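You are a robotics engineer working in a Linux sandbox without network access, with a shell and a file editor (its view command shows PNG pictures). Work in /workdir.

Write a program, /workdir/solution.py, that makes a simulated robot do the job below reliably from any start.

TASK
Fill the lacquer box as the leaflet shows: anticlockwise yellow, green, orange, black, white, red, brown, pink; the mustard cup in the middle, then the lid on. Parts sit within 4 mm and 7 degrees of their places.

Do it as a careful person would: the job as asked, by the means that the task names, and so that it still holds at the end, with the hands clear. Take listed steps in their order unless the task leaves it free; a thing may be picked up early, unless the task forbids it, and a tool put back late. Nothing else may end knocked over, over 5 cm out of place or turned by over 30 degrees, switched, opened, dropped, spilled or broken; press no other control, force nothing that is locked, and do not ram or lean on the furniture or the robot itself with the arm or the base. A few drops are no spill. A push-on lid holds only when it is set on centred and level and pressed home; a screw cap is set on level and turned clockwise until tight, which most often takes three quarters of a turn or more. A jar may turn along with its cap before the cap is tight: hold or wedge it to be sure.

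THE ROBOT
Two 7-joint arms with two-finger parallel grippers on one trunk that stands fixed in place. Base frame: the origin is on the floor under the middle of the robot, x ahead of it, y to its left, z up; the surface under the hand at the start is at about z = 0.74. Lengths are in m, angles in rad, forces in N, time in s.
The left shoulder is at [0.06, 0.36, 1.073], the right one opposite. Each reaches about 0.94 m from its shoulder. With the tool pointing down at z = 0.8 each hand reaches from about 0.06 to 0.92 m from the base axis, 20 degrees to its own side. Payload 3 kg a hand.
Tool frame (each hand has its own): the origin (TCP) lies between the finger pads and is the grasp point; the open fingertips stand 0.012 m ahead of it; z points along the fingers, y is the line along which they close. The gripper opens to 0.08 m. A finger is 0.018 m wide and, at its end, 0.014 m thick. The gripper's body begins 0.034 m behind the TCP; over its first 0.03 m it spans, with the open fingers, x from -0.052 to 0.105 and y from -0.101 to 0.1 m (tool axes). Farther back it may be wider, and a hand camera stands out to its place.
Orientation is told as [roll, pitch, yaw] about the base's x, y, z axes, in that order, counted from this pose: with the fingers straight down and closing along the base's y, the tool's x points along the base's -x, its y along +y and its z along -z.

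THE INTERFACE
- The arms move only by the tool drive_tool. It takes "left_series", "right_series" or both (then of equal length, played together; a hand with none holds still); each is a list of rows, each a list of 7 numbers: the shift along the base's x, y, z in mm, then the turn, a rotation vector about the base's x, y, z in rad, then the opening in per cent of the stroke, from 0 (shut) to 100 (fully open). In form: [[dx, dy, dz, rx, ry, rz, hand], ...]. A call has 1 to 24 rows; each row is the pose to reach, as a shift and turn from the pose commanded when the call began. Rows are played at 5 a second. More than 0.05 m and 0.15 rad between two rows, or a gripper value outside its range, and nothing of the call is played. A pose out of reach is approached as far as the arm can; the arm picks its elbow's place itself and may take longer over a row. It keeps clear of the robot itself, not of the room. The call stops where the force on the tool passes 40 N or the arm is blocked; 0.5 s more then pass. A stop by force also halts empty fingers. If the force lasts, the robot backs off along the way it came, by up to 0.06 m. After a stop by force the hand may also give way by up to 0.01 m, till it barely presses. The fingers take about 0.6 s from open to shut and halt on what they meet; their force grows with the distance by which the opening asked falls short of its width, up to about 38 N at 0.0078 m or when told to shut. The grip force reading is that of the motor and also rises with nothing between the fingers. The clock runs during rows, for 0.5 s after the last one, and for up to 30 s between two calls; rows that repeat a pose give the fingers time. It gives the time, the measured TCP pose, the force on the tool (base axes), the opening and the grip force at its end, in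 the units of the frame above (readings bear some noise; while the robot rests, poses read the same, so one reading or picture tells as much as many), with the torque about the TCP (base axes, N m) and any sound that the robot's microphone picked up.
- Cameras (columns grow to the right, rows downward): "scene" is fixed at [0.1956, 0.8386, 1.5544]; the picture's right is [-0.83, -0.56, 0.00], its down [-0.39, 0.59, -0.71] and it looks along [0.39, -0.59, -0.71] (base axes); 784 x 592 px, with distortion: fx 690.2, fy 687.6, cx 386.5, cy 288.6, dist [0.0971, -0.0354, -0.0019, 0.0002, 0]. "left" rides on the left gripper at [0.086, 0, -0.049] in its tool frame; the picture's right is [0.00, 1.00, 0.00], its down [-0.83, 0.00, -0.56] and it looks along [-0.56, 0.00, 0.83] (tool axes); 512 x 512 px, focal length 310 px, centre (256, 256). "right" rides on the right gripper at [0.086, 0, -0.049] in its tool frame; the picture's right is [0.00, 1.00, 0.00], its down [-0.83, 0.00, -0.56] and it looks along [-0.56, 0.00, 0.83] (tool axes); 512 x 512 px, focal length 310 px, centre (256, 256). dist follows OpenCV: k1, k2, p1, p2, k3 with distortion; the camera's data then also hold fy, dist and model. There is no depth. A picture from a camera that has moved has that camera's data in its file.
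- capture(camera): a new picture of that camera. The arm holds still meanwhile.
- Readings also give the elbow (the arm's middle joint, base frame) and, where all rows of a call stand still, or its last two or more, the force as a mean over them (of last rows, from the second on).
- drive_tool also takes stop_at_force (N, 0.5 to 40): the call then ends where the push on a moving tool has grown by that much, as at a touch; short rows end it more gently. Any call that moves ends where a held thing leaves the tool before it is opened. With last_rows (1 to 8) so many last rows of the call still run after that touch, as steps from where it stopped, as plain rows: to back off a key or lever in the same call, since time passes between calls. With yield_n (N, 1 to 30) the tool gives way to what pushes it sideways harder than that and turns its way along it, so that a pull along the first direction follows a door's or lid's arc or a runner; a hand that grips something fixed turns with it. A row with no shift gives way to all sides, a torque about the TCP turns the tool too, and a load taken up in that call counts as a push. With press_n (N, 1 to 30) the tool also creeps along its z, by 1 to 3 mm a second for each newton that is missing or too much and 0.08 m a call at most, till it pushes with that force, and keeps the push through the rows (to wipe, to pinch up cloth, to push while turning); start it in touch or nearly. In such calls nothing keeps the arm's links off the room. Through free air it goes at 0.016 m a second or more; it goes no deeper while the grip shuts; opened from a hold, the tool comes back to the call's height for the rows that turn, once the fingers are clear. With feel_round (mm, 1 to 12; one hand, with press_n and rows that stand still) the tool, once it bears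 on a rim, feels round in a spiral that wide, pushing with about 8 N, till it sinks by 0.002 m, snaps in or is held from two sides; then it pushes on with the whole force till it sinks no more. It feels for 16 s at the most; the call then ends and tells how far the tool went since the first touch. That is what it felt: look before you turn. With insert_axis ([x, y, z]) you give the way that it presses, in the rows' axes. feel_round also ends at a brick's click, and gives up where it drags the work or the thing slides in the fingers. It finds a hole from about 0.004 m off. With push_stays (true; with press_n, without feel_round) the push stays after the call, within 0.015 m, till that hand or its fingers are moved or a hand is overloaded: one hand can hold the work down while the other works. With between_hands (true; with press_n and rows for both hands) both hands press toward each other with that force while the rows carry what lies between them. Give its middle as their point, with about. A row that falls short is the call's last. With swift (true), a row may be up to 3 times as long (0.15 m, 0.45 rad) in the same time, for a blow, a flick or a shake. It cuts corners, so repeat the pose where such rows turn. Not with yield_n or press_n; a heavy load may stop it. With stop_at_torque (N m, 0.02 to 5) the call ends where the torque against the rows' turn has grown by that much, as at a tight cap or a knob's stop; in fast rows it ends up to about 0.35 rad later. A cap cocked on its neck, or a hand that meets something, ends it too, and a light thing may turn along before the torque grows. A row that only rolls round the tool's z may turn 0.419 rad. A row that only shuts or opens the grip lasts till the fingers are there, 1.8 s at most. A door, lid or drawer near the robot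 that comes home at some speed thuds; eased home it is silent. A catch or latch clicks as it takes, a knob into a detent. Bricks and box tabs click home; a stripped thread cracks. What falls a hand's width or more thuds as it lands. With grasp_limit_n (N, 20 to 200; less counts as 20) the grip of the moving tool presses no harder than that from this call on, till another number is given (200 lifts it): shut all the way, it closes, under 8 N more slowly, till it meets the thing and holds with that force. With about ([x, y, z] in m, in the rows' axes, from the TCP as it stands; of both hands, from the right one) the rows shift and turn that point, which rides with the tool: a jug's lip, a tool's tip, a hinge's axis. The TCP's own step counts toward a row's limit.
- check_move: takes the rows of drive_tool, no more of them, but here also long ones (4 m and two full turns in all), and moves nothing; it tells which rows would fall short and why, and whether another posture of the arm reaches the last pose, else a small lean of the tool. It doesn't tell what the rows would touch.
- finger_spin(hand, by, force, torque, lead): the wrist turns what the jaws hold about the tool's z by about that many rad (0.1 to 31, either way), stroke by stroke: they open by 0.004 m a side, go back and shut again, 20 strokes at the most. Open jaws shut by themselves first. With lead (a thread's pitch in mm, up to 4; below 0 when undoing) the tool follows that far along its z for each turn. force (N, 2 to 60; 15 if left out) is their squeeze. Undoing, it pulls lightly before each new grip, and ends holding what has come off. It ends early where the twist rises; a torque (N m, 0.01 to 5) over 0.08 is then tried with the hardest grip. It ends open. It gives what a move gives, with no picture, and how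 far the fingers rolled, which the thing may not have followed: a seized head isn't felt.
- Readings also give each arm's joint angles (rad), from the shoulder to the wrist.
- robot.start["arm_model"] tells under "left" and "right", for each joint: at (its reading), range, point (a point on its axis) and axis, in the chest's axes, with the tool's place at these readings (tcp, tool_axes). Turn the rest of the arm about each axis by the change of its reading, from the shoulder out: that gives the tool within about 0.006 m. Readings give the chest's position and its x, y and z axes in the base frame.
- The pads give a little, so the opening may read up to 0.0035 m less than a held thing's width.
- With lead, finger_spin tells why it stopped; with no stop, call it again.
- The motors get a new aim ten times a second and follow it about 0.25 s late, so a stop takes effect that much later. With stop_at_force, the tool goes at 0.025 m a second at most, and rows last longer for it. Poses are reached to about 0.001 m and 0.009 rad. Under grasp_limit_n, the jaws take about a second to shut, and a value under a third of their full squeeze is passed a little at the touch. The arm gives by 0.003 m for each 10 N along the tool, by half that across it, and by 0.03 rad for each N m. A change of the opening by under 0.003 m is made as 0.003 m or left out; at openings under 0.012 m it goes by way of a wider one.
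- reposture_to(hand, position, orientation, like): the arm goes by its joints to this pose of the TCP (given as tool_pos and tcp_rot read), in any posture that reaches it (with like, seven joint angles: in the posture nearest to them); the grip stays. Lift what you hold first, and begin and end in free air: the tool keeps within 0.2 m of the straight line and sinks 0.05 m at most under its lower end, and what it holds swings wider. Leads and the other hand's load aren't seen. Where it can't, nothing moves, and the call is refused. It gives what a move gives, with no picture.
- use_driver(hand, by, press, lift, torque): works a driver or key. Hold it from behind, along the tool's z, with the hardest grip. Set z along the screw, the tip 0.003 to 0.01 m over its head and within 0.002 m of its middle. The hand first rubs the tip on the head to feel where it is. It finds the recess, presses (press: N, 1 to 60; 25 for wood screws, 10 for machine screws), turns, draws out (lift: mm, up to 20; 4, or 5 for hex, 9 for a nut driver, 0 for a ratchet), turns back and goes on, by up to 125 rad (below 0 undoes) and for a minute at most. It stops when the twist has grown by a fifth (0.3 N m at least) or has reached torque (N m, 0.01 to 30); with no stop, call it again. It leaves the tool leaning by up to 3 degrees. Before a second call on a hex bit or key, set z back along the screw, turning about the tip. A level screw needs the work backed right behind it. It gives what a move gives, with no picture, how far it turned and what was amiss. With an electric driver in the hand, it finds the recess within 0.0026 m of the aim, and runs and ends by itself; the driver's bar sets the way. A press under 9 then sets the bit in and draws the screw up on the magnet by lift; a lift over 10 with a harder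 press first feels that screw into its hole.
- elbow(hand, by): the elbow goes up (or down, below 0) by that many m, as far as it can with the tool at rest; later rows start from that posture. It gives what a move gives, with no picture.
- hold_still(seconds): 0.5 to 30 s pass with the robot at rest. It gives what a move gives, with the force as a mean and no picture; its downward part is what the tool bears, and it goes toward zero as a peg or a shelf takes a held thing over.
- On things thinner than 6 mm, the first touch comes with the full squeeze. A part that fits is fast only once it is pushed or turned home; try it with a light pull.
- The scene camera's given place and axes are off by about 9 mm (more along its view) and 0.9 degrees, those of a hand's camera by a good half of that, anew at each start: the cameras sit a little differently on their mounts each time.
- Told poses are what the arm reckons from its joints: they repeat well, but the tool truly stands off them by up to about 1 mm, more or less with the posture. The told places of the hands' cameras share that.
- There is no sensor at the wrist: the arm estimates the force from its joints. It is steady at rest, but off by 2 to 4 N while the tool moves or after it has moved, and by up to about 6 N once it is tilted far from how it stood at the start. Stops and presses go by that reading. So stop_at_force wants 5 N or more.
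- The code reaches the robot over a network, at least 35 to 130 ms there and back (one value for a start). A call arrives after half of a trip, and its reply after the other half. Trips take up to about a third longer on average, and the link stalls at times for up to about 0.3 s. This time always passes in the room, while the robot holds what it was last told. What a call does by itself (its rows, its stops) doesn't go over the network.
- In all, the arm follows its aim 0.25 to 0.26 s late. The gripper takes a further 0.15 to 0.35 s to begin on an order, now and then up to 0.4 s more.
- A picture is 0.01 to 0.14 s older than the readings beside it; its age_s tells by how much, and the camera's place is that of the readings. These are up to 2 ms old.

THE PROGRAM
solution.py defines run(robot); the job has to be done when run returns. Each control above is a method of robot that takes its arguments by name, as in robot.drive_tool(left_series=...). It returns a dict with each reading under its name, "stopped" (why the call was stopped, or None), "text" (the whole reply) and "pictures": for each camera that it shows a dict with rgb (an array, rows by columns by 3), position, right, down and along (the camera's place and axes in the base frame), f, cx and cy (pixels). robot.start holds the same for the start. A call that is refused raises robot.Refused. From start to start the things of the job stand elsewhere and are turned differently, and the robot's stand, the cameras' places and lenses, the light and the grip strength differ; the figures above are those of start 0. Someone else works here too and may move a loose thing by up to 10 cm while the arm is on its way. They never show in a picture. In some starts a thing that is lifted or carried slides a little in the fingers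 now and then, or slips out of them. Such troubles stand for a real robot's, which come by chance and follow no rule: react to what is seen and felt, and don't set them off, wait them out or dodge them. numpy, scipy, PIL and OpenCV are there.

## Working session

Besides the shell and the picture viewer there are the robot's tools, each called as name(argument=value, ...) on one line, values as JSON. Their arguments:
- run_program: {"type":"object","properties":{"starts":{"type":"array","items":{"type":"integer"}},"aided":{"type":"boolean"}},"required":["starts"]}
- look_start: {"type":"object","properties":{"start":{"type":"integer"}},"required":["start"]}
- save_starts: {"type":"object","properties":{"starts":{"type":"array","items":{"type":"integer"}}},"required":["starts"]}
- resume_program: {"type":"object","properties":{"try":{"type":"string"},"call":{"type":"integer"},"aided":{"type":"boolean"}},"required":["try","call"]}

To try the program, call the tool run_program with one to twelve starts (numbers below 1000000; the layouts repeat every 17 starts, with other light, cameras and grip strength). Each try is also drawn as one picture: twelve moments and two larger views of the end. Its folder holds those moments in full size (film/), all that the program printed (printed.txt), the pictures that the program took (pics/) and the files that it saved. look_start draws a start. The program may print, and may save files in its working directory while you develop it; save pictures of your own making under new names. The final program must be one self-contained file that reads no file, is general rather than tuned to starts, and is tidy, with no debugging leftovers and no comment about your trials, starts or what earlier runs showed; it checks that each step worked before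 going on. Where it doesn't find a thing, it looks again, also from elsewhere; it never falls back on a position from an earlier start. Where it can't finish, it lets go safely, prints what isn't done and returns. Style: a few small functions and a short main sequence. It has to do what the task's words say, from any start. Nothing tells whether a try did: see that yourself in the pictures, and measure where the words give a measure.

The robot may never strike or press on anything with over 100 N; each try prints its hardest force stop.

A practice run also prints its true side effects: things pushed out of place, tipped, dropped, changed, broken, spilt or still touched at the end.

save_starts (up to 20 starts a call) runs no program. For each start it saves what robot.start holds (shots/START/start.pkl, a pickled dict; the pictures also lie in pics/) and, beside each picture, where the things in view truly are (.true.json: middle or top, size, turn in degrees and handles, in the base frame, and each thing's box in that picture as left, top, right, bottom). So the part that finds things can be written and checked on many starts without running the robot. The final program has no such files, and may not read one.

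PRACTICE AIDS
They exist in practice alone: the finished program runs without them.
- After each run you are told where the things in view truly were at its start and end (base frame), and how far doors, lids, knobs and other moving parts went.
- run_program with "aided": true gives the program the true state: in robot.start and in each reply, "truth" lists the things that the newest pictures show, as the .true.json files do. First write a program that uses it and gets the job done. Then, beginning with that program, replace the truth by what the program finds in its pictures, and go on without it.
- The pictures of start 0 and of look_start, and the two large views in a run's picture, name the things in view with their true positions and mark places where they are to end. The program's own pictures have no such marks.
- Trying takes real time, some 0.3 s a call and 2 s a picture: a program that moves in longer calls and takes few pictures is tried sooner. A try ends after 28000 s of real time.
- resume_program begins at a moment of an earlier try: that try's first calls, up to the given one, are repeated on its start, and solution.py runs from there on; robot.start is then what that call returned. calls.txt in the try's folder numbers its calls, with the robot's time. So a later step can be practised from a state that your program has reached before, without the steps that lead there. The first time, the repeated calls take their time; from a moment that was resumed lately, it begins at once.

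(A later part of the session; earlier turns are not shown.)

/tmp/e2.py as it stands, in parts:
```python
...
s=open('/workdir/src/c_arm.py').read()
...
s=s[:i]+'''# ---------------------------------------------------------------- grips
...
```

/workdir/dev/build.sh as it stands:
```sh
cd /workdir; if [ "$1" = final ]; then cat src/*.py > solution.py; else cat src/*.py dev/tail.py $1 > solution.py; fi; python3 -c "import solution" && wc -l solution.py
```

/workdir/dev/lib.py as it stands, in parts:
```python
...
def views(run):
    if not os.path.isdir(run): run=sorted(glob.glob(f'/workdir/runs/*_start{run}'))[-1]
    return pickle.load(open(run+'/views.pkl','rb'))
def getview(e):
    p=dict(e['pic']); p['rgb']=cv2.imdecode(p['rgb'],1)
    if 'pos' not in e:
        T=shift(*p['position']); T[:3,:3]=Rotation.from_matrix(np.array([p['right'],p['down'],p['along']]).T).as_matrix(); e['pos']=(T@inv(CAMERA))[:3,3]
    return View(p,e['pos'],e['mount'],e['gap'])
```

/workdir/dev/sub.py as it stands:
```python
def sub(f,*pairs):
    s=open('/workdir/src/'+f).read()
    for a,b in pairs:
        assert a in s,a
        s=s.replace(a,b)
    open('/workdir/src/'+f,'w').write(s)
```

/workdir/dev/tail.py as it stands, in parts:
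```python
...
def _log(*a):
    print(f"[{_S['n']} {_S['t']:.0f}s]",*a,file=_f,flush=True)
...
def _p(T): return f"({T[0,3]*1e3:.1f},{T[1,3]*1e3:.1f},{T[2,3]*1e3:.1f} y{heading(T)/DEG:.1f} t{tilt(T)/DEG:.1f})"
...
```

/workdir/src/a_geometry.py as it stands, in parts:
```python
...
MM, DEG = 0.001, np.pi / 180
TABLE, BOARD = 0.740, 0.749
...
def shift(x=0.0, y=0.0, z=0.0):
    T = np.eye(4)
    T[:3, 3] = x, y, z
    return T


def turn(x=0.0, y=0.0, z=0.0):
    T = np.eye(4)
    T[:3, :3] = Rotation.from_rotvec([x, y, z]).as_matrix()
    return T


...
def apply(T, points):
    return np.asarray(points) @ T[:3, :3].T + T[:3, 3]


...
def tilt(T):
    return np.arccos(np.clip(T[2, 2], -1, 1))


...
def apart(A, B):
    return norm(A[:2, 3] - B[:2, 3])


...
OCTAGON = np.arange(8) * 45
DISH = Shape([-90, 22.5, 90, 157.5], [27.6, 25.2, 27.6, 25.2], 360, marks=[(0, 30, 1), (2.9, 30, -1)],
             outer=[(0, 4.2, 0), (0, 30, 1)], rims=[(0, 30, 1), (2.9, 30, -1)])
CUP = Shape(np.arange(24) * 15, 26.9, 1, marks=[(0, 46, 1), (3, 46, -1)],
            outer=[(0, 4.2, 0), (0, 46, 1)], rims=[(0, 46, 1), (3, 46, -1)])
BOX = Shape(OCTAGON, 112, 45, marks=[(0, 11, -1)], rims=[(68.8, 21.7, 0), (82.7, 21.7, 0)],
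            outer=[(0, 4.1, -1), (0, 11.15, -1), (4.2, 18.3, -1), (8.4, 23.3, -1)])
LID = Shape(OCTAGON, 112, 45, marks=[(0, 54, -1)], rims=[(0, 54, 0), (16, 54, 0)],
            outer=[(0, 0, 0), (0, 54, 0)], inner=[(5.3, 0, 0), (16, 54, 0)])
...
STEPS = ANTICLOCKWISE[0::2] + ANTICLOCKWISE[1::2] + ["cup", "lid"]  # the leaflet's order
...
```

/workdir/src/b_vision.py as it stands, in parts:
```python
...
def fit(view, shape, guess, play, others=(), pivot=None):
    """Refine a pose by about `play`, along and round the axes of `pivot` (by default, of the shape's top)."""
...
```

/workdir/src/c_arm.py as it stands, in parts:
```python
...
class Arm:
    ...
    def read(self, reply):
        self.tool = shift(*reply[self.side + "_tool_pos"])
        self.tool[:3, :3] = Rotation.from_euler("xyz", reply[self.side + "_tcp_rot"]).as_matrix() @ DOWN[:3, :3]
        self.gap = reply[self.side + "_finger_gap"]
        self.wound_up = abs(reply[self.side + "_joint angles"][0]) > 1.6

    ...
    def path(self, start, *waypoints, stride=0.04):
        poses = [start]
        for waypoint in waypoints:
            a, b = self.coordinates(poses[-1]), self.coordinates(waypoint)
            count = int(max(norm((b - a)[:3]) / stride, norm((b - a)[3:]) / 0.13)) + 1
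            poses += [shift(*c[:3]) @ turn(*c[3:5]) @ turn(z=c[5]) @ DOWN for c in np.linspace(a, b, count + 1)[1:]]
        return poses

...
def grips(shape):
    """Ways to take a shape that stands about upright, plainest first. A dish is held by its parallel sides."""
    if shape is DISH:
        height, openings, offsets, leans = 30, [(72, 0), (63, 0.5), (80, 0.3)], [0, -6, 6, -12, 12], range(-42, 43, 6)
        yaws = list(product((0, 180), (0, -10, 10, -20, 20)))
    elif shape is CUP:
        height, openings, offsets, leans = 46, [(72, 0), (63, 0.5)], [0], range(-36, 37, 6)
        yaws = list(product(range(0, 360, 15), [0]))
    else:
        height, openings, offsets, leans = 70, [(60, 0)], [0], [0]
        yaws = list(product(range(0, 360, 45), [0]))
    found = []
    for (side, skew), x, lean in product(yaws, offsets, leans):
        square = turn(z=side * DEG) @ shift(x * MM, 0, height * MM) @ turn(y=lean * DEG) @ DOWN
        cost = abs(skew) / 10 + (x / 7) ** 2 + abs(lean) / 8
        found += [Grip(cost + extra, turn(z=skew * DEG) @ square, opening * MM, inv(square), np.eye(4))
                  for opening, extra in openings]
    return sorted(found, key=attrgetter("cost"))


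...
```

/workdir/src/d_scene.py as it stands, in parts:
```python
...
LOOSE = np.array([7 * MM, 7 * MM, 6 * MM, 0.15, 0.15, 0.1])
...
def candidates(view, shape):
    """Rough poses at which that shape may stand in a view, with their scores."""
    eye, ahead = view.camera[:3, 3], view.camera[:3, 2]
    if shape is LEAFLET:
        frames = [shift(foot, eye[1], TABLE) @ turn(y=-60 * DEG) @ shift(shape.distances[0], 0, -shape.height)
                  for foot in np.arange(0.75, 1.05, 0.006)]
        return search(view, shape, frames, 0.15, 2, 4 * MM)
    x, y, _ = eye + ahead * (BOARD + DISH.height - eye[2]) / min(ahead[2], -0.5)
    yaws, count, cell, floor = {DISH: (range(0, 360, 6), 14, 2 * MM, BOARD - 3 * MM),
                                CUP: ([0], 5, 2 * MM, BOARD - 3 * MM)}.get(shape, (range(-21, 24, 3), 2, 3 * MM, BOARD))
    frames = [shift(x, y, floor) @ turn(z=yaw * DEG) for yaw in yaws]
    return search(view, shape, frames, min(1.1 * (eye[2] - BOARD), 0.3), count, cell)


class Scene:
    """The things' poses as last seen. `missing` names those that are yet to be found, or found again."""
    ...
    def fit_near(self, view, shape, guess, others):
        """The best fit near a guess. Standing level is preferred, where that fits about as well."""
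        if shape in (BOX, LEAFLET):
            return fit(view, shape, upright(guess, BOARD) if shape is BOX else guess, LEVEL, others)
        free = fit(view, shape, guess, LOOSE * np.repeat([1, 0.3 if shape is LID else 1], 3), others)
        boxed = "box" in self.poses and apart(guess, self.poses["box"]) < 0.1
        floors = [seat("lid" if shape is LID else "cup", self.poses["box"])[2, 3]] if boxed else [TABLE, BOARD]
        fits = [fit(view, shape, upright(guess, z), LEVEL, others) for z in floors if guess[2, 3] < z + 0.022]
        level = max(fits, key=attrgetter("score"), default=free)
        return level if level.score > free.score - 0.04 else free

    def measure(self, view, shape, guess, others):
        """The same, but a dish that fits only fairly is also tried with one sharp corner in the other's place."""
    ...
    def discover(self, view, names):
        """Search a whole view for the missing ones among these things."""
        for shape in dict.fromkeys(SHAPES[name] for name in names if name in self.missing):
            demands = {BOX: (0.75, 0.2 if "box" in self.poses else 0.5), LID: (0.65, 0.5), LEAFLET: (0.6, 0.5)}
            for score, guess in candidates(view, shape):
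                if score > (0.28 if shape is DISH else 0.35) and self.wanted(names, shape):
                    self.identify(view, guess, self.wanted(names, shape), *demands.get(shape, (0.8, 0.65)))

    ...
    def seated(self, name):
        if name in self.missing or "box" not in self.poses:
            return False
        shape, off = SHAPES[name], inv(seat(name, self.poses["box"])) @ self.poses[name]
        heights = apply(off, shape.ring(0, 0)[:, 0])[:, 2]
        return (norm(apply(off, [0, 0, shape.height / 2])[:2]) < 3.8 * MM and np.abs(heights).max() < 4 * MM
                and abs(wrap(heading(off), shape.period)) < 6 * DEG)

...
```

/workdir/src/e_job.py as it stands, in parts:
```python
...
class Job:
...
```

```bash
cd /workdir; python3 - <<'E'
import sys; sys.path.insert(0,'dev')
from sub import sub
sub('d_scene.py',('''    frames = [shift(x, y, floor) @ turn(z=yaw * DEG) for yaw in yaws]
''','''    stances = [np.eye(4)]
    if shape is LID:  # it may also lean on the box
        stances += [shift(z=0.027) @ turn(0.23 * np.cos(way), 0.23 * np.sin(way)) for way in OCTAGON * DEG]
    frames = [shift(x, y, floor) @ stance @ turn(z=yaw * DEG) for stance, yaw in product(stances, yaws)]
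'''))
E
cat > dev/t19.py <<'E'
exec(open('/workdir/dev/lib.py').read())
import re
for d in ['018_start10','017_start10','014_start15','014_start16','014_start7','010_start12','008_start3','008_start9']:
    Vs=views('/workdir/runs/'+d)
    ks=[int(m) for m in re.findall(r'v(\d+) discover',open(f'/workdir/runs/{d}/log.txt').read())]
    ks=[k for k in ks if 'lid' in Vs[k]['truth']]
    ks=ks if d[:3]=='018' else ks[-3:] if d[:3]=='017' else ks[:5]
    box=[f[2] for e in Vs for f in e['fits'] if f[2] is not None and np.ndim(f[2])==2][-1]
    out=[]
    for k in ks:
        e=Vs[k]; v=getview(e); s=Scene(); s.poses['box']=box; t0=time.time(); s.discover(v,['lid']); t=e['truth']['lid']
        out.append(f"{k}:t{t.get('tilt',0)}:"+('-' if 'lid' in s.missing else f"{norm(apply(s.poses['lid'],[0,0,.039])-t['centre'])*1e3:.0f}mm/{tilt(s.poses['lid'])/DEG:.0f}"))
    print(d,*out,round(time.time()-t0,1))
E
time python3 dev/t19.py
```

```text
018_start10 4:t0:- 5:t0:1mm/0 6:t0:- 7:t0:- 8:t0:- 9:t0:- 10:t0:- 11:t0:- 12:t0:- 15:t0:- 16:t0:- 17:t0:3mm/0 18:t0:- 24:t15:2mm/14 25:t15:1mm/15 26:t15:3mm/14 37:t11:2mm/10 38:t11:2mm/11 49:t14:- 50:t14:2mm/15 51:t14:2mm/14 62:t12:- 63:t12:2mm/12 64:t12:2mm/11 75:t14:- 76:t14:- 77:t14:- 88:t10:3mm/10 99:t15:2mm/15 100:t15:2mm/15 101:t15:2mm/14 112:t14:2mm/14 113:t14:2mm/14 114:t14:- 1.0
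017_start10 168:t15:2mm/15 169:t15:1mm/15 170:t15:2mm/15 0.9
014_start15 4:t0:- 7:t0:- 8:t0:- 9:t0:1mm/0 10:t0:- 0.6
014_start16 4:t0:- 7:t0:- 8:t0:- 9:t0:1mm/0 10:t0:- 0.6
014_start7 4:t0:- 7:t0:- 8:t0:- 9:t0:1mm/0 10:t0:- 1.0
010_start12 4:t0:- 7:t0:- 8:t0:- 9:t0:1mm/0 10:t0:- 0.5
008_start3 4:t0:- 7:t0:- 8:t0:- 9:t0:1mm/0 10:t0:- 0.5
008_start9 4:t0:- 7:t0:- 8:t0:- 9:t0:2mm/0 10:t0:- 0.8
real	0m58.764s
user	1m17.801s
sys	0m1.255s
```

```bash
cd /workdir; cat > dev/t20.py <<'E'
exec(open('/workdir/dev/lib.py').read())
Vs=views('/workdir/runs/018_start10')
box=[f[2] for e in Vs for f in e['fits'] if f[2] is not None and np.ndim(f[2])==2][-1]
old=search
def search(view,shape,frames,span,count,cell): return old(view,shape,frames,span,5,cell)
for k in (49,62,75,76,77,114):
    e=Vs[k]; v=getview(e); s=Scene(); s.poses['box']=box; t=e['truth']['lid']
    for sc,g in candidates(v,LID):
        F=s.measure(v,LID,g,[]); er=lambda P:f"{((apply(P,[0,0,.039])-t['centre'])*1e3).round()}/{tilt(P)/DEG:.0f}"
        print(k,round(sc,2),er(g),'->',er(F.pose),np.round(F[1:],2))
E
python3 dev/t20.py
```

```text
49 0.48 [-16.  -0. -26.]/0 -> [ -5.   3. -29.]/3 [0.42 0.92 0.22]
49 0.46 [ 18.   1. -26.]/0 -> [ 16.  -1. -15.]/0 [0.46 0.84 0.2 ]
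49 0.43 [14. 25. -3.]/13 -> [20. 33. -1.]/16 [0.32 1.   0.13]
49 0.34 [-18. -41. -26.]/0 -> [-19. -43. -24.]/2 [0.56 0.71 0.29]
49 0.27 [ 3. -4. 19.]/13 -> [-2.  1.  1.]/14 [0.99 0.73 0.68]
62 0.51 [-13.  -4.  -1.]/13 -> [-12.  -4.   0.]/11 [0.47 0.79 0.32]
62 0.34 [ 3. 21. -0.]/13 -> [ 4. 24. -7.]/15 [0.24 1.   0.11]
62 0.29 [-21.  80.   2.]/13 -> [-27.  75.   4.]/8 [0.26 0.93 0.12]
62 0.27 [29.  0. -3.]/13 -> [16. -5. -3.]/11 [0.35 0.83 0.19]
62 0.27 [ 11.  46. -23.]/0 -> [ 11.  43. -32.]/0 [0.2  1.   0.07]
75 0.53 [ 14.  -0. -27.]/0 -> [ 23.  -0. -16.]/0 [0.42 0.89 0.19]
75 0.47 [ 1. 28. -6.]/13 -> [ 23.  24. -16.]/0 [0.39 1.   0.14]
75 0.42 [-10.  -2.   5.]/13 -> [-2.  1.  0.]/14 [0.93 0.68 0.67]
75 0.27 [239.  48. -47.]/13 -> [230.  50. -37.]/0 [0.36 0.62 0.17]
75 0.27 [ 20. -48. -25.]/13 -> [ 12. -29. -14.]/0 [0.49 0.75 0.18]
76 0.43 [  1. -13.  19.]/13 -> [ 0. -9. 10.]/12 [0.53 0.66 0.37]
76 0.41 [  1.   3. -27.]/0 -> [ -4.  -4. -21.]/0 [0.55 0.85 0.31]
76 0.4 [ 22.  -5. -27.]/0 -> [ 23.  -6. -14.]/0 [0.55 0.89 0.24]
76 0.34 [ -6.  22. -27.]/0 -> [ -5.  23. -15.]/0 [0.29 0.96 0.08]
76 0.32 [226.  42. -38.]/13 -> [227.  46. -28.]/0 [0.48 0.77 0.29]
77 0.59 [-7.  2. -7.]/13 -> [ -3.   2. -14.]/0 [0.49 1.   0.27]
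77 0.44 [ 20. -10. -27.]/0 -> [ 19. -19. -15.]/0 [0.56 1.   0.22]
77 0.42 [-5. 11.  0.]/13 -> [ -3.   2. -14.]/0 [0.47 1.   0.23]
77 0.42 [-0. 43.  6.]/13 -> [-0. 32.  8.]/16 [0.38 0.99 0.22]
77 0.39 [ 49. -92. -26.]/13 -> [ 44. -91. -22.]/16 [0.58 0.94 0.33]
114 0.56 [ -4.   3. -26.]/0 -> [ -2.   3. -16.]/3 [0.5  1.   0.29]
114 0.41 [ -6. -46. -18.]/13 -> [ -1. -39. -14.]/0 [0.44 0.9  0.17]
114 0.4 [-5. 47.  6.]/13 -> [-6. 51.  9.]/13 [0.26 1.   0.11]
114 0.39 [ 10. -17. -11.]/13 -> [  9.  -9. -14.]/0 [0.39 1.   0.16]
114 0.35 [ 13. -69. -27.]/13 -> [ 22. -76. -21.]/12 [0.42 0.95 0.16]
```

```bash
cd /workdir; python3 - <<'E'
import sys; sys.path.insert(0,'dev')
from sub import sub
sub('d_scene.py',('''        free = fit(view, shape, guess, LOOSE * np.repeat([1, 0.3 if shape is LID else 1], 3), others)
''','''        steady = shape is LID and tilt(guess) < 5 * DEG
        free = fit(view, shape, guess, LOOSE * np.repeat([1, 0.3 if steady else 1], 3), others)
'''),('''    yaws, count, cell, floor = {DISH: (range(0, 360, 6), 14, 2 * MM, BOARD - 3 * MM),
                                CUP: ([0], 5, 2 * MM, BOARD - 3 * MM)}.get(shape, (range(-21, 24, 3), 2, 3 * MM, BOARD))
''','''    yaws, count, cell, floor = {
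        DISH: (range(0, 360, 6), 14, 2 * MM, BOARD - 3 * MM), CUP: ([0], 5, 2 * MM, BOARD - 3 * MM),
        BOX: (range(-21, 24, 3), 2, 3 * MM, BOARD), LID: (range(-21, 24, 3), 6, 3 * MM, BOARD)}[shape]
'''),('''if score > (0.28 if shape is DISH else 0.35)''','''if score > (0.28 if shape in (DISH, LID) else 0.35)'''))
E
time python3 dev/t19.py
```

```text
018_start10 4:t0:282mm/1 5:t0:1mm/0 6:t0:- 7:t0:- 8:t0:- 9:t0:- 10:t0:- 11:t0:- 12:t0:275mm/4 15:t0:- 16:t0:- 17:t0:3mm/0 18:t0:- 24:t15:2mm/14 25:t15:1mm/15 26:t15:3mm/14 37:t11:2mm/11 38:t11:2mm/11 49:t14:- 50:t14:2mm/15 51:t14:2mm/14 62:t12:2mm/12 63:t12:2mm/12 64:t12:2mm/11 75:t14:2mm/14 76:t14:2mm/15 77:t14:2mm/14 88:t10:3mm/10 99:t15:2mm/15 100:t15:2mm/15 101:t15:2mm/14 112:t14:2mm/14 113:t14:2mm/14 114:t14:- 2.1
017_start10 168:t15:2mm/15 169:t15:1mm/15 170:t15:2mm/15 0.9
014_start15 4:t0:- 7:t0:- 8:t0:- 9:t0:1mm/0 10:t0:- 0.7
014_start16 4:t0:- 7:t0:- 8:t0:- 9:t0:1mm/0 10:t0:- 0.9
014_start7 4:t0:- 7:t0:- 8:t0:- 9:t0:1mm/0 10:t0:- 2.0
010_start12 4:t0:- 7:t0:- 8:t0:- 9:t0:1mm/0 10:t0:- 1.5
008_start3 4:t0:- 7:t0:- 8:t0:- 9:t0:1mm/0 10:t0:- 1.0
008_start9 4:t0:- 7:t0:- 8:t0:- 9:t0:2mm/0 10:t0:- 1.7
real	1m26.124s
user	2m12.629s
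sys	0m1.904s
```

```bash
cd /workdir; cat > dev/t21.py <<'E'
exec(open('/workdir/dev/lib.py').read())
import re
T=[];Fa=[]
for d in sorted(glob.glob('/workdir/runs/00[78]_*')+glob.glob('/workdir/runs/01[048]_*')):
    if not os.path.exists(d+'/views.pkl'): continue
    Vs=views(d); log=open(d+'/log.txt').read()
    ks=[int(m) for m in re.findall(r'v(\d+) discover',log)]
    ks=ks if '018' in d else [k for k in ks if k<=9]
    ks+=[int(m) for m in re.findall(r'v(\d+) refresh cup True.*\n.*PLAN lid',log)][:1]
    box=[f[2] for e in Vs for f in e['fits'] if f[2] is not None and np.ndim(f[2])==2][-1]
    lid=None
    for k in ks:
        e=Vs[k]; v=getview(e); s=Scene(); s.poses['box']=box; t=e['truth'].get('lid')
        for sc,g in candidates(v,LID):
            if sc<.28: continue
            F=s.measure(v,LID,g,[])
            if F.shown<.5: continue
            ok=t and norm(apply(F.pose,[0,0,.039])-t['centre'])<0.008
            (T if ok else Fa).append((round(F.agree,2),round(F.score,2),round(F.shown,2),round(float(sc),2),d[14:],k))
print('true',len(T)); [print(*r) for r in sorted(T)[:8]]
print('false',len(Fa)); [print(*r) for r in sorted(Fa)[-8:]]
E
time python3 dev/t21.py
```

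```text
true 63
0.88 0.67 1.0 0.76 008_start13 9
0.89 0.67 1.0 0.75 010_start13 9
0.92 0.69 1.0 0.73 007_start2 9
0.92 0.73 1.0 0.56 018_start10 17
0.92 0.74 1.0 0.56 018_start10 5
0.92 0.75 0.9 0.42 018_start10 77
0.92 0.76 0.9 0.59 018_start10 77
0.92 0.76 0.97 0.43 018_start10 64
false 558
0.61 0.29 1.0 0.35 008_start6 7
0.63 0.25 1.0 0.34 007_start0 7
0.63 0.29 1.0 0.33 014_start16 7
0.63 0.36 0.56 0.29 018_start10 12
0.64 0.23 1.0 0.36 014_start15 7
0.66 0.37 0.52 0.29 018_start10 12
0.68 0.32 0.56 0.29 018_start10 4
0.69 0.31 1.0 0.35 007_start4 7
real	2m39.707s
user	4m30.254s
sys	0m3.064s
```

```bash
cd /workdir; sed -i 's/LID: (0.65, 0.5)/LID: (0.78, 0.5)/' src/d_scene.py; cat > dev/move.py <<'E'

# ======================= DEV: pretend that the box or the lid was moved
_M=dict(rng=None,lid=0)
def _jolt(R,about):
    a,r=R.uniform(0,6.28),R.choice([R.uniform(.005,.03),R.uniform(.03,.1)])
    return shift(r*np.cos(a)*.6,r*np.sin(a))@shift(*about[:2,3])@turn(z=R.uniform(-.2,.2))@shift(*-about[:2,3])
_oldhover2=Job.hover
def _hover2(s,arm,name,held,goal):
    if _M['rng'] is None: _M['rng']=np.random.default_rng(int(abs(arm.robot.start['left_tool_pos'][0])*1e4))
    R=_M['rng']; sc=s.scene
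    if apart(goal,sc.poses['box'])<0.09 and not _M.get(('b',name)) and R.random()<(0.9 if name in('lid','cup','yellow') else 0.35):
        _M['b',name]=1; J=_jolt(R,sc.poses['box']); _log('MOVED box',_p(inv(sc.poses['box'])@J@sc.poses['box']))
        for n in [p for p in STEPS if sc.seated(p)]+['box']: sc.poses[n]=J@sc.poses[n]
        goal=J@goal
    return _oldhover2(s,arm,name,held,goal)
Job.hover=_hover2
_oldnm=Job.next_move
def _nm(s,name):
    if name=='lid' and not _M['lid']:
        _M['lid']=1; J=_jolt(_M['rng'],s.scene.poses['lid']); J[1,3]+=0.02; old=s.scene.poses['lid']; s.scene.poses['lid']=J@old; _log('MOVED lid',_p(inv(old)@J@old))
    return _oldnm(s,name)
Job.next_move=_nm
E
sh dev/build.sh dev/move.py
```

```text
1337 solution.py
```

run_program(starts=[2,15], aided=true)

```text
start 2: the program ran to its end; ended at 449 s after 252 calls; force stops 0; side effects: none; picture: runs/019_start2/film.png
truly, at the start (base frame, m): egg yolk dish middle [0.705, 0.003, 0.764], turned 0.0 degrees; cucumber dish middle [0.854, -0.121, 0.764], turned -147.0 degrees; carrot dish middle [0.424, -0.012, 0.755], turned 79.0 degrees; mushroom dish middle [0.805, 0.083, 0.764], turned -10.0 degrees; radish dish middle [0.509, 0.105, 0.755], turned -157.0 degrees; red pepper dish middle [0.717, -0.114, 0.764], turned -45.0 degrees; beef dish middle [0.588, -0.084, 0.764], turned 0.0 degrees; shrimp dish middle [0.851, -0.012, 0.764], turned 107.0 degrees; mustard cup middle [0.705, 0.09, 0.772], turned -90.0 degrees; lacquer lid middle [0.685, 0.525, 0.788], turned -84.0 degrees; lacquer box middle [0.705, 0.275, 0.761], turned -90.0 degrees; beige platter board middle [0.705, 0.265, 0.744], turned -90.0 degrees; platter leaflet middle [0.978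, 0.265, 0.873], turned -90.0 degrees
truly, at the end (base frame, m): egg yolk dish middle [0.633, 0.275, 0.774], turned -90.0 degrees; cucumber dish middle [0.654, 0.223, 0.774], turned -45.0 degrees; carrot dish middle [0.705, 0.202, 0.774], turned 0.0 degrees; mushroom dish middle [0.756, 0.223, 0.774], turned 45.0 degrees; radish dish middle [0.778, 0.276, 0.774], turned 90.0 degrees; red pepper dish middle [0.756, 0.326, 0.774], turned 135.0 degrees; beef dish middle [0.705, 0.347, 0.774], turned 180.0 degrees; shrimp dish middle [0.851, -0.012, 0.764], turned 107.0 degrees; mustard cup middle [0.705, 0.09, 0.772], turned -90.0 degrees; lacquer lid middle [0.685, 0.525, 0.788], turned -84.0 degrees; lacquer box middle [0.705, 0.275, 0.761], turned -90.0 degrees; beige platter board middle [0.705, 0.265, 0.744], turned -90.0 degrees
truly, parts that move: hall end sliding door slides from 660 (shut) to 0 (open) mm: 0 at the start, 0 to 0 on the way, 0 at the end
Stopped, too many attempts. Not in place: pink, cup, lid
cpu 87 events: ['deliver black']

start 15: the program ran to its end; ended at 480 s after 254 calls; force stops 0; side effects: none; picture: runs/019_start15/film.png
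truly, at the start (base frame, m): egg yolk dish middle [0.705, 0.003, 0.764], turned 0.0 degrees; cucumber dish middle [0.822, -0.084, 0.764], turned 0.0 degrees; carrot dish middle [0.588, 0.003, 0.764], turned 0.0 degrees; mushroom dish middle [0.822, 0.09, 0.764], turned 0.0 degrees; radish dish middle [0.451, 0.084, 0.755], turned -152.0 degrees; red pepper dish middle [0.714, -0.15, 0.763], turned -66.0 degrees; beef dish middle [0.588, -0.084, 0.764], turned 0.0 degrees; shrimp dish middle [0.822, 0.003, 0.764], turned 0.0 degrees; mustard cup middle [0.681, 0.087, 0.772], turned 65.0 degrees; lacquer lid middle [0.705, 0.54, 0.788], turned -90.0 degrees; lacquer box middle [0.705, 0.275, 0.761], turned -90.0 degrees; beige platter board middle [0.705, 0.265, 0.744], turned -90.0 degrees
truly, at the end (base frame, m): egg yolk dish middle [0.633, 0.274, 0.774], turned -91.0 degrees; cucumber dish middle [0.654, 0.222, 0.774], turned -44.0 degrees; carrot dish middle [0.706, 0.202, 0.774], turned 0.0 degrees; mushroom dish middle [0.758, 0.224, 0.774], turned 45.0 degrees; radish dish middle [0.778, 0.274, 0.774], turned 90.0 degrees; red pepper dish middle [0.757, 0.326, 0.774], turned 135.0 degrees; beef dish middle [0.706, 0.347, 0.774], turned -180.0 degrees; shrimp dish middle [0.654, 0.326, 0.774], turned -135.0 degrees; mustard cup middle [0.705, 0.274, 0.782], turned 19.0 degrees; lacquer lid middle [0.706, 0.275, 0.8], turned -135.0 degrees; lacquer box middle [0.705, 0.275, 0.761], turned -90.0 degrees; beige platter board middle [0.705, 0.265, 0.744], turned -90.0 degrees
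truly, parts that move: hall end sliding door slides from 660 (shut) to 0 (open) mm: 0 at the start, 0 to 0 on the way, 0 at the end
cpu 51 events: ['deliver yellow', 'slip green', 'deliver green', 'deliver lid']
```

```bash
cd /workdir; for d in runs/019_*; do echo $d; grep "MOVED\|EVENT\|found \(box\|lid\)\|False q\|call \|ANY\|None" $d/log.txt | cut -c1-150 | head -70; done
```

```text
runs/019_start15
[15 22s]       found box (706.8,274.6,748.6 y-0.0 t0.2) err(1.7,-0.4,-0.4 y-0.0 t0)
[25 45s]       found lid (705.4,539.3,749.2 y-0.0 t0.1) err(0.5,-0.7,0.2 y-0.0 t0)
[39 81s]   v15 refresh orange False q1.00 s0.99 v0.36 (588.3,-0.0,738.7 y-0.2 t1.5) err(0.5,-3.4,-10.3 y-0.2 t0) 
[44 89s] MOVED box (40.5,-64.1,-0.0 y-8.9 t0.0)
[46 93s]   v18 refresh box False q0.36 s0.12 v0.46 (747.2,209.2,748.0 y-10.1 t0.1) err(42.2,-65.8,-1.0 y-10.1 t0) 
[46 93s] EVENT deliver yellow
[53 108s]       found box (705.2,274.4,748.7 y-0.0 t0.0) err(0.2,-0.5,-0.3 y-0.0 t0)
[56 116s]   v21 refresh pink False q1.00 s1.00 v0.36 (821.9,2.5,748.6 y-0.1 t0.0) err(-0.1,-0.5,-0.4 y-0.1 t0) 
[70 144s]   v26 refresh cup False q0.96 s0.75 v0.53 (680.8,86.2,748.5 y3.4 t0.0) err(-0.2,-0.9,-0.5 y0.0 t0) 
[111 218s]   v41 refresh red False q0.90 s0.62 v0.10 (714.7,-149.5,741.9 y-67.3 t14.4) err(0.8,-3.2,-6.6 y-1.3 t12) 
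[131 255s]   call left ['stopped in row 4 (left hand): the held thing left the tool; the commanded pose is now the measured one'] F [0.2, 0.7, 0.1]
[133 256s] EVENT slip green
[133 256s] EVENT deliver green
[145 276s]   call left ['stopped in row 16 (left hand): the force on the tool changed by as much as was asked; the commanded pose now l'] F [1.5, 0.4,
[220 415s] MOVED lid (7.5,26.9,0.0 y-3.5 t0.0)
[227 427s] MOVED box (1.1,49.0,0.1 y-7.5 t0.0)
[229 430s]   v85 refresh box False q0.53 s0.35 v0.18 (709.3,346.0,749.5 y-7.8 t0.0) err(4.3,71.0,0.5 y-7.8 t0) 
[229 430s]   v85 refresh yellow False q0.51 s0.12 v0.88 (634.4,331.8,758.8 y-100.0 t0.0) err(1.4,57.8,-0.2 y-9.0 t0) MISSING
[229 430s]   v85 refresh orange False q0.55 s0.20 v0.75 (693.6,254.7,758.7 y-0.2 t0.0) err(-12.4,52.7,-0.3 y-0.2 t0) MISSING
[229 430s]   v85 refresh white False q0.39 s0.08 v0.66 (785.5,311.5,759.4 y82.9 t0.0) err(7.5,37.5,0.4 y-7.1 t0) 
[229 430s]   v85 refresh brown False q0.25 s0.17 v0.82 (717.9,415.6,770.4 y172.2 t10.8) err(11.5,65.8,11.2 y-7.8 t0) MISSING
[229 430s]   v85 refresh green False q0.77 s0.38 v0.79 (635.7,268.7,758.3 y-157.7 t0.1) err(-18.2,46.7,-0.7 y-113.7 t0) 
[229 430s]   v85 refresh black False q0.65 s0.27 v0.46 (733.3,273.7,758.9 y44.0 t0.0) err(-24.7,49.7,-0.1 y-1.0 t0) 
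[229 430s]   v85 refresh red False q0.31 s0.13 v0.70 (773.4,354.6,762.3 y132.7 t8.6) err(14.5,29.8,3.2 y-2.3 t0) MISSING
[229 430s]   v85 refresh pink False q0.21 s0.03 v0.89 (663.8,381.1,759.1 y-145.2 t0.0) err(9.8,55.1,0.1 y-10.2 t0) MISSING
[229 430s]   v85 refresh cup False q0.62 s0.15 v0.85 (708.2,325.4,759.4 y-51.0 t0.1) err(3.2,51.4,0.4 y0.0 t0) 
[229 430s] EVENT deliver lid
[237 448s]       found box (705.9,273.6,751.5 y0.0 t0.1) err(0.9,-1.4,2.5 y0.0 t0)
runs/019_start2
[15 22s]       found box (706.1,274.6,748.3 y-0.0 t0.1) err(1.1,-0.4,-0.7 y-0.0 t0)
[25 45s]       found lid (685.4,524.2,749.1 y5.9 t0.1) err(0.5,-0.9,0.1 y-0.1 t0)
[39 80s]   v15 refresh red False q0.97 s0.70 v0.59 (716.3,-114.4,749.7 y-45.1 t0.1) err(-0.7,-0.4,0.7 y-0.1 t0) 
[44 87s] MOVED box (-3.5,-11.8,-0.0 y-4.2 t0.0)
[57 110s] MOVED box (10.0,-23.0,0.0 y0.8 t0.0)
[71 133s] MOVED box (10.4,2.7,-0.0 y0.3 t0.0)
[124 244s]   v45 refresh cup False q1.00 s0.98 v0.50 (704.9,89.2,749.5 y-1.1 t0.0) err(-0.1,-0.8,0.5 y0.0 t0) 
[129 251s] MOVED box (-20.2,-55.3,-0.1 y-11.4 t0.0)
[131 254s]   v48 refresh box False q0.26 s0.07 v0.28 (681.3,217.9,748.8 y-11.2 t0.0) err(-23.7,-57.0,-0.2 y-11.2 t0) 
[131 254s]   v48 refresh yellow False q0.00 s-1.00 v0.00 (614.4,233.3,758.9 y-101.4 t0.0) err(-18.6,-41.7,-0.1 y-11.4 t0) 
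[131 254s]   v48 refresh orange False q0.20 s0.11 v0.87 (681.8,149.0,758.9 y0.2 t0.0) err(-23.2,-53.0,-0.1 y0.2 t0) MISSING
[131 254s]   v48 refresh white False q0.00 s-1.00 v0.00 (756.4,203.9,758.9 y79.3 t0.0) err(-21.6,-72.1,-0.1 y-10.7 t0) 
[131 254s]   v48 refresh brown False q0.67 s0.26 v0.37 (712.4,281.7,759.2 y175.4 t0.1) err(7.4,-65.3,0.2 y-4.6 t0) 
[131 254s]   v48 refresh green False q0.34 s0.28 v0.30 (626.3,176.1,758.8 y-44.8 t0.0) err(-27.7,-46.9,-0.2 y0.2 t0) 
[131 254s] EVENT deliver black
[138 268s]       found box (705.2,274.1,748.4 y-0.1 t0.3) err(0.2,-0.9,-0.6 y-0.1 t0)
[144 285s]   v53 refresh pink False q0.98 s0.84 v0.59 (850.7,-13.1,749.1 y106.8 t0.3) err(-0.3,-1.1,0.1 y-0.2 t0) 
[169 329s] PLAN pink None
[172 338s] PLAN pink None
[174 340s] PLAN pink None
[176 343s] PLAN pink None
[178 346s] PLAN pink None
[180 348s] PLAN pink None
[182 351s] PLAN pink None
[184 354s] PLAN pink None
[186 356s] PLAN pink None
[188 359s] PLAN pink None
[190 362s] PLAN pink None
[192 365s] PLAN pink None
[194 367s] PLAN pink None
[196 370s] PLAN pink None
[198 373s] PLAN pink None
[200 375s] PLAN pink None
[202 378s] PLAN pink None
[204 381s] PLAN pink None
[206 383s] PLAN pink None
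[208 386s] PLAN pink None
[210 389s] PLAN pink None
[212 391s] PLAN pink None
[214 394s] PLAN pink None
[216 397s] PLAN pink None
[218 399s] PLAN pink None
[220 402s] PLAN pink None
[222 405s] PLAN pink None
[224 407s] PLAN pink None
[226 410s] PLAN pink None
[228 413s] PLAN pink None
[230 415s] PLAN pink None
[232 418s] PLAN pink None
[234 420s] PLAN pink None
[236 423s] PLAN pink None
[238 426s] PLAN pink None
[240 429s] PLAN pink None
[242 431s] PLAN pink None
[244 434s] PLAN pink None
[246 437s] PLAN pink None
[248 439s] PLAN pink None
[250 442s] PLAN pink None
```

```bash
cd /workdir; grep -n "PLAN pink\|END pink\|found leaflet" runs/007_start2/log.txt runs/019_start2/log.txt | head -8 | cut -c1-220; grep -n "def reaches" -A12 runs/007_start2/solution.py; cat layouts.txt | head -20 | cut -c1-250; ls dev; cat dev/probe.py | head -40
```

```text
runs/007_start2/log.txt:7:[21 36s]       found leaflet (1005.2,264.6,842.9 y0.1 t60.0) 
runs/007_start2/log.txt:115:[152 310s] PLAN pink right cost 10.0 grip (0.0,6.0,30.0 y-90.0 t24.0) open 0.080 spot (444.9,160.0,740.0 y90.0 t0.0)
runs/007_start2/log.txt:122:[167 341s] END pink seated False (265.0,-31.8,-20.2 y-135.7 t0.2)
runs/007_start2/log.txt:123:[167 341s] PLAN pink left cost 0.0 grip (0.0,0.0,30.0 y180.0 t0.0) open 0.072 spot False
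runs/007_start2/log.txt:131:[181 372s] END pink seated True (0.3,-1.2,1.9 y-0.2 t0.3)
runs/019_start2/log.txt:7:[21 35s]       found leaflet (1015.5,267.3,844.3 y0.0 t59.9) 
runs/019_start2/log.txt:128:[169 329s] PLAN pink None
runs/019_start2/log.txt:131:[172 338s] PLAN pink None
440:    def reaches(self, tool):
441-        back = self.shoulder - tool[:3, 3] + 0.207 * tool[:3, 2]
442-        up = back @ tool[:3, 2]
443-        stretch = np.hypot(up, norm(back - up * tool[:3, 2]) - 0.088)
444-        return 0.25 < stretch < 0.712 and abs(wrap(heading(tool @ DOWN) - self.mid_yaw(tool))) < 2.6
445-
446-    def path(self, waypoints, stride=0.04):
447-        poses = [self.tool]
448-        for waypoint in waypoints:
449-            a, b = self.coordinates(poses[-1]), self.coordinates(waypoint)
450-            count = int(max(norm((b - a)[:3]) / stride, norm((b - a)[3:]) / 0.13)) + 1
451-            poses += [shift(*c[:3]) @ turn(*c[3:5]) @ turn(z=c[5]) @ DOWN for c in np.linspace(a, b, count + 1)[1:]]
452-        return poses
== start 0 L [0.6056, 0.2666, 1.0336] R [0.6489, -0.1878, 1.0886] scene [0.1956 0.8386 1.5544] (592, 784, 3) 690 309.8 [0.0001, 0.0002, 1.0731]
   egg yolk dish        [0.674, 0.019, 0.764] [0.077, 0.055, 0.03] -174.0  
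   cucumber dish        [0.771, -0.118, 0.764] [0.077, 0.055, 0.03] 21.0  
   carrot dish          [0.522, 0.011, 0.764] [0.077, 0.055, 0.03] -14.0  
   mushroom dish        [0.772, 0.09, 0.764] [0.077, 0.055, 0.03] 0.0  
   radish dish          [0.538, 0.09, 0.764] [0.077, 0.055, 0.03] 0.0  
   red pepper dish      [0.636, -0.156, 0.762] [0.077, 0.055, 0.03] 70.0 11 
   beef dish            [0.538, -0.084, 0.764] [0.077, 0.055, 0.03] 0.0  
   shrimp dish          [0.772, 0.003, 0.764] [0.077, 0.055, 0.03] 0.0  
   mustard cup          [0.655, 0.09, 0.772] [0.054, 0.054, 0.046] -90.0  
   lacquer lid          [0.617, 0.54, 0.788] [0.224, 0.224, 0.078] -74.0  
   lacquer box          [0.655, 0.275, 0.761] [0.224, 0.224, 0.024] -90.0  
   beige platter board  [0.655, 0.265, 0.744] [0.82, 0.34, 0.009] -90.0  
   platter leaflet      [0.932, 0.241, 0.873] [0.42, 0.193, 0.265] -89.0  
== start 1 L [0.6654, 0.1799, 0.9954] R [0.5622, -0.3423, 1.0716] scene [0.307  0.9061 1.4114] (592, 784, 3) 696 309.8 [-0.0002, -0.0, 1.073]
   egg yolk dish        [0.708, -0.134, 0.764] [0.077, 0.055, 0.03] -23.0  
   cucumber dish        [0.856, -0.203, 0.764] [0.077, 0.055, 0.03] -115.0  
   carrot dish          [0.551, -0.086, 0.764] [0.077, 0.055, 0.03] -132.0  
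   mushroom dish        [0.822, -0.01, 0.764] [0.077, 0.055, 0.03] 0.0  
   radish dish          [0.48, 0.004, 0.755] [0.077, 0.055, 0.03] 0.0  
any.pkl
b2.py
b_vision_old.py
base.py
bench.py
build.sh
collect.py
colours.pkl
cover.py
drop.py
fall.py
fitbox.py
geo.py
joint.npy
joint.py
lib.py
lidprobe.py
logmont.py
mkany.py
mont.py
move.py
parts.py
probe.py
probeB.py
reach.py
rec.pkl
show.py
sol_008.py
src_before_tidy
stats.py
sub.py
t1.py
t10.py
t11.py
t12.py
t13.py
t14.py
t15.py
t16.py
t17.py
t18.py
t19.py
t1b.py
t2.py
t20.py
t21.py
t3.py
t4.py
t5.py
t6.py
t7.py
t8.py
t9.py
tail.py
tri.py
x1.py

def run(robot):
    out=[]
    for side in 'left','right':
        arm=Arm(robot,side); arm.move(arm.rest)
        for x in 0.35,0.49:
          for y in (-0.12,0.08,0.24,0.36):
            line=f'{side} {x} {y} '
            for yaw in range(-180,180,30):
                T=hand_at(x,y,0.785,yaw*DEG,60*DEG)
                if not arm.reaches(T): line+=' .'; continue
                P=arm.path(arm.tool,raised(T,0.07),T,stride=0.06)[1:]
                P=[P[int(i)] for i in np.linspace(0,len(P)-1,min(len(P),24))]
                rows=[[*map(float,np.r_[(p-arm.tool)[:3,3]/MM,rotvec(p@inv(arm.tool))]),100.] for p in P]
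                try: r=robot.check_move(**{side+'_series':rows})['text']
                except robot.Refused as e: r='REF '+str(e)
                out.append((side,x,y,yaw,r)); line+=' '+('X' if 'short' in r else 'R' if 'REF' in r else 'o')
            print(line)
    open('out.txt','w').write('\n'.join(map(str,out)))
```

```bash
cd /workdir; echo ----; cat dev/cover.py; echo ----; cat dev/reach.py | head -50; sed -n 112,123p runs/007_start2/log.txt | cut -c1-200; grep -n "def grips" -A28 runs/007_start2/solution.py
```

```text
----
exec(open('dev/lib.py').read())
import pickle
st=pickle.load(open(sorted(glob.glob('shots/*/start.pkl'))[0],'rb'))
class R: start=st
J=Job(R)
def fake(arm,goal): arm.tool=goal
J.travel=fake
def mk(s):
    c=s.tool@CAMERA; return View(dict(position=c[:3,3],right=c[:3,0],down=c[:3,1],along=c[:3,2],f=310,cx=256,cy=256,rgb=np.zeros((512,512,3))),CAMERA,.08)
Arm.view=mk
ims=[]; X=np.arange(1.0,.2,-.01); Y=np.arange(.7,-.4,-.01); tot=0
ring=np.array([[.036*np.cos(a),.036*np.sin(a),.03] for a in np.arange(12)*30*DEG])
for x,y in eval(sys.argv[1]):
    v=J.look_at(J.left if y>.1 else J.right,x,y,0,.33 if y>.35 else .27); print(x,y,v.tool[:3,3].round(2),v.camera[:3,2].round(2))
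    m=np.array([[v.shows(shift(a,b,BOARD),ring).mean()>.85 and abs(a-x)<.28 and abs(b-y)<.28 for b in Y] for a in X]); tot=tot+m
    ims.append(m*200)
ims.append(np.minimum(tot*80,255))
out=[]
for m in ims:
    m=cv2.cvtColor(cv2.resize(m.astype(np.uint8),None,fx=4,fy=4,interpolation=0),cv2.COLOR_GRAY2BGR); P=lambda x,y:(int((.7-y)*400),int((1-x)*400))
    cv2.rectangle(m,P(.89,.12),P(.31,-.29),(0,0,255),1); cv2.rectangle(m,(0,0),(439,319),(0,255,0),1); out.append(m)
sheet(out,4)
----
import json,numpy as np,pickle
from scipy.spatial.transform import Rotation as Rot
st=pickle.load(open('shots/0/start.pkl','rb'))
for side in ('left','right'):
    m=st['arm_model'][side]; P=np.array(m['point']); 
    print(np.linalg.norm(P[3]-P[0]),np.linalg.norm(P[4]-P[3]),np.linalg.norm(P[6]-P[5]),np.linalg.norm(P[6]-m['tcp']), P[5][2]-m['tcp'][2])
S={'L':np.array([0.06,0.36,1.073]),'R':np.array([0.06,-0.36,1.073])}
def wd(p,z,s):
    d=s-(p-0.207*z); ax=d@z; pe=np.linalg.norm(d-ax*z); return np.hypot(ax,pe-0.088)
for s in range(17):
    T=json.load(open(f'shots/{s}/pics/000_scene.true.json'))['things']
    out=[]
    for t in T:
        if 'dish' in t['name'] or 'cup' in t['name']:
            p=np.array(t['centre'])+[0,0,0.012]; y=np.radians(t['yaw'])
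            d0={k:wd(p,np.array([0,0,-1.]),v) for k,v in S.items()}
            if min(d0.values())>0.708:
                res=[]
                for nm,ax in (('par',np.array([np.cos(y),np.sin(y),0])),('slant',np.array([-np.sin(y),np.cos(y),0]))):
                    best=None
                    for lean in range(0,56,2):
                        for k,v in S.items():
                            for sg in (1,-1):
                                z=sg*ax*np.sin(np.radians(lean))+[0,0,-np.cos(np.radians(lean))]
                                if wd(p-sg*ax*0.006,z,v)<=0.713 and best is None: best=(k,lean)
                    res.append((nm,best))
                print(s,t['name'],t['centre'][:2],t['yaw'],t['tilt'],{k:round(v,3) for k,v in d0.items()},res)
[149 307s]   lowered (-0.7,-0.7,-0.3 y0.1 t0.2)
[152 310s]   v54 refresh red True q0.89 s0.86 v0.91 (755.9,327.6,760.6 y135.5 t0.2) err(-1.0,0.6,1.6 y0.5 t0) 
[152 310s] END red seated True (0.9,-0.7,1.4 y0.2 t0.2)
[152 310s] PLAN pink right cost 10.0 grip (0.0,6.0,30.0 y-90.0 t24.0) open 0.080 spot (444.9,160.0,740.0 y90.0 t0.0)
[155 319s]   v55 refresh pink True q0.93 s0.74 v1.00 (850.8,-11.4,749.0 y107.0 t0.2) err(-0.3,0.6,0.0 y-0.0 t0) 
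[157 321s]   v56 refresh pink True q0.79 s0.61 v1.00 (850.8,-11.6,748.7 y107.0 t0.1) err(-0.3,0.4,-0.3 y-0.0 t0) 
[160 326s]   v57 held pink q0.97 s0.71 v0.91 gap 0.0597 change (0.3,0.2,-0.2 y-0.3 t1.0) at (851.2,-11.1,748.6 y106.8 t0.7) err(0.3,1.0,-0.4 y-0.2 t0)
[162 331s]   v58 held pink q0.85 s0.66 v0.90 gap 0.0597 change (0.2,-0.1,-0.1 y0.1 t0.3) at (444.5,159.9,821.2 y90.2 t0.4) err(0.5,0.8,-0.8 y0.2 t1)
[164 338s]   lowered (0.9,-0.9,-1.2 y-0.3 t0.3)
[167 341s]   v59 refresh pink True q1.00 s0.83 v1.00 (444.3,160.0,739.2 y89.6 t0.2) err(-0.7,-0.0,-0.8 y0.6 t0) 
[167 341s] END pink seated False (265.0,-31.8,-20.2 y-135.7 t0.2)
[167 341s] PLAN pink left cost 0.0 grip (0.0,0.0,30.0 y180.0 t0.0) open 0.072 spot False
500:def grips(shape):
501-    """Ways to take a shape, plainest first: the tool's pose on it, and its pose in the shut hand."""
502-    if shape is DISH:
503-        height, openings = 30, [(72, 0), (63, 0.5), (80, 0.3)]
504-        yaws = [(side, off, abs(off) / 10) for side in (0, 180) for off in (0, -10, 10, -20, 20)]
505-        yaws += [(90, 0, 6), (270, 0, 6)]
506-        offsets, leans = [0, -6, 6, -12, 12], range(-42, 43, 6)
507-    elif shape is CUP:
508-        height, openings, offsets, leans = 46, [(72, 0), (63, 0.5)], [0], range(-36, 37, 6)
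509-        yaws = [(side, 0, 0) for side in range(0, 360, 15)]
510-    else:
511-        height, openings, offsets, leans = 70, [(60, 0)], [0], [0]
512-        yaws = [(side, 0, 0) for side in range(0, 360, 45)]
513-    found = []
514-    for (side, off, cost), x, lean in product(yaws, offsets, leans):
515-        square = turn(z=side * DEG) @ shift(x * MM, 0, height * MM) @ turn(y=lean * DEG) @ DOWN
516-        tool, held = turn(z=off * DEG) @ square, inv(square)
517-        found += [Grip(cost + extra + (x / 7) ** 2 + abs(lean) / 8, tool, opening * MM, held) for opening, extra in openings]
518-    return sorted(found, key=lambda grip: grip.cost)
519-
520-
521-GRIPS = {shape: grips(shape) for shape in (DISH, CUP, LID)}
522-
523-
524-# ---------------------------------------------------------------- what stands where
525-
526-LOOSE = np.array([7 * MM, 7 * MM, 6 * MM, 0.15, 0.15, 0.1])
527-LEVEL = np.array([7 * MM, 7 * MM, 0.8 * MM, 0.003, 0.003, 0.08])
528-PINCHED = np.array([3 * MM, 0.7 * MM, 4 * MM, 0.025, 0.08, 0.025])
```

```bash
cd /workdir; python3 - <<'E'
import sys; sys.path.insert(0,'dev')
from sub import sub
sub('c_arm.py',('''    """Ways to take a shape that stands about upright, plainest first. A dish is held by its parallel sides."""''',
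'''    """Ways to take a shape that stands about upright, plainest first. A dish is best held by its parallel sides."""'''),
('''        yaws = list(product((0, 180), (0, -10, 10, -20, 20)))
''','''        yaws = [*product((0, 180), (0, -10, 10, -20, 20)), (90, 0), (270, 0)]
'''),('''        cost = abs(skew) / 10 + (x / 7) ** 2 + abs(lean) / 8
''','''        cost = abs(skew) / 10 + (x / 7) ** 2 + abs(lean) / 8 + 6 * (shape is DISH and side % 180 > 0)
'''))
E
python3 - <<'E'
exec(open('/workdir/dev/lib.py').read())
import re
# real displacements by the other person: truth changes of things that no hand held
for d in sorted(glob.glob('/workdir/runs/00[5-9]_*')+glob.glob('/workdir/runs/01[0-49]_*')):
    if not os.path.exists(d+'/views.pkl'): continue
    Vs=views(d); log=open(d+'/log.txt').read(); first={}; 
    for k,e in enumerate(Vs):
        for n,t in e['truth'].items():
            m=re.search(rf'\[(\d+) \d+s\] .*held {n}',log); until=int(m[1]) if m else 1e9
            if e['call']>=until or n=='leaflet': continue
            if n in first and norm(np.subtract(t['centre'],first[n]['centre']))>0.012: print(d[14:],n,'call',e['call'],first[n]['centre'],first[n]['yaw'],'->',t['centre'],t['yaw'],t.get('tilt'))
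            first[n]=t
E
```

```text
007_start2 yellow call 35 [0.705, 0.003, 0.764] 0.0 -> [0.757, 0.015, 0.764] -3.0 0
007_start4 orange call 48 [0.598, -0.098, 0.764] -115.0 -> [0.659, -0.085, 0.764] -108.0 0
010_start13 orange call 54 [0.418, -0.075, 0.755] 151.0 -> [0.41, -0.007, 0.755] 153.0 0
011_start15 cup call 650 [0.681, 0.087, 0.772] 65.0 -> [0.621, 0.122, 0.772] 66.0 0
011_start16 yellow call 41 [0.705, -0.047, 0.764] 0.0 -> [0.636, -0.022, 0.764] -5.0 0
```

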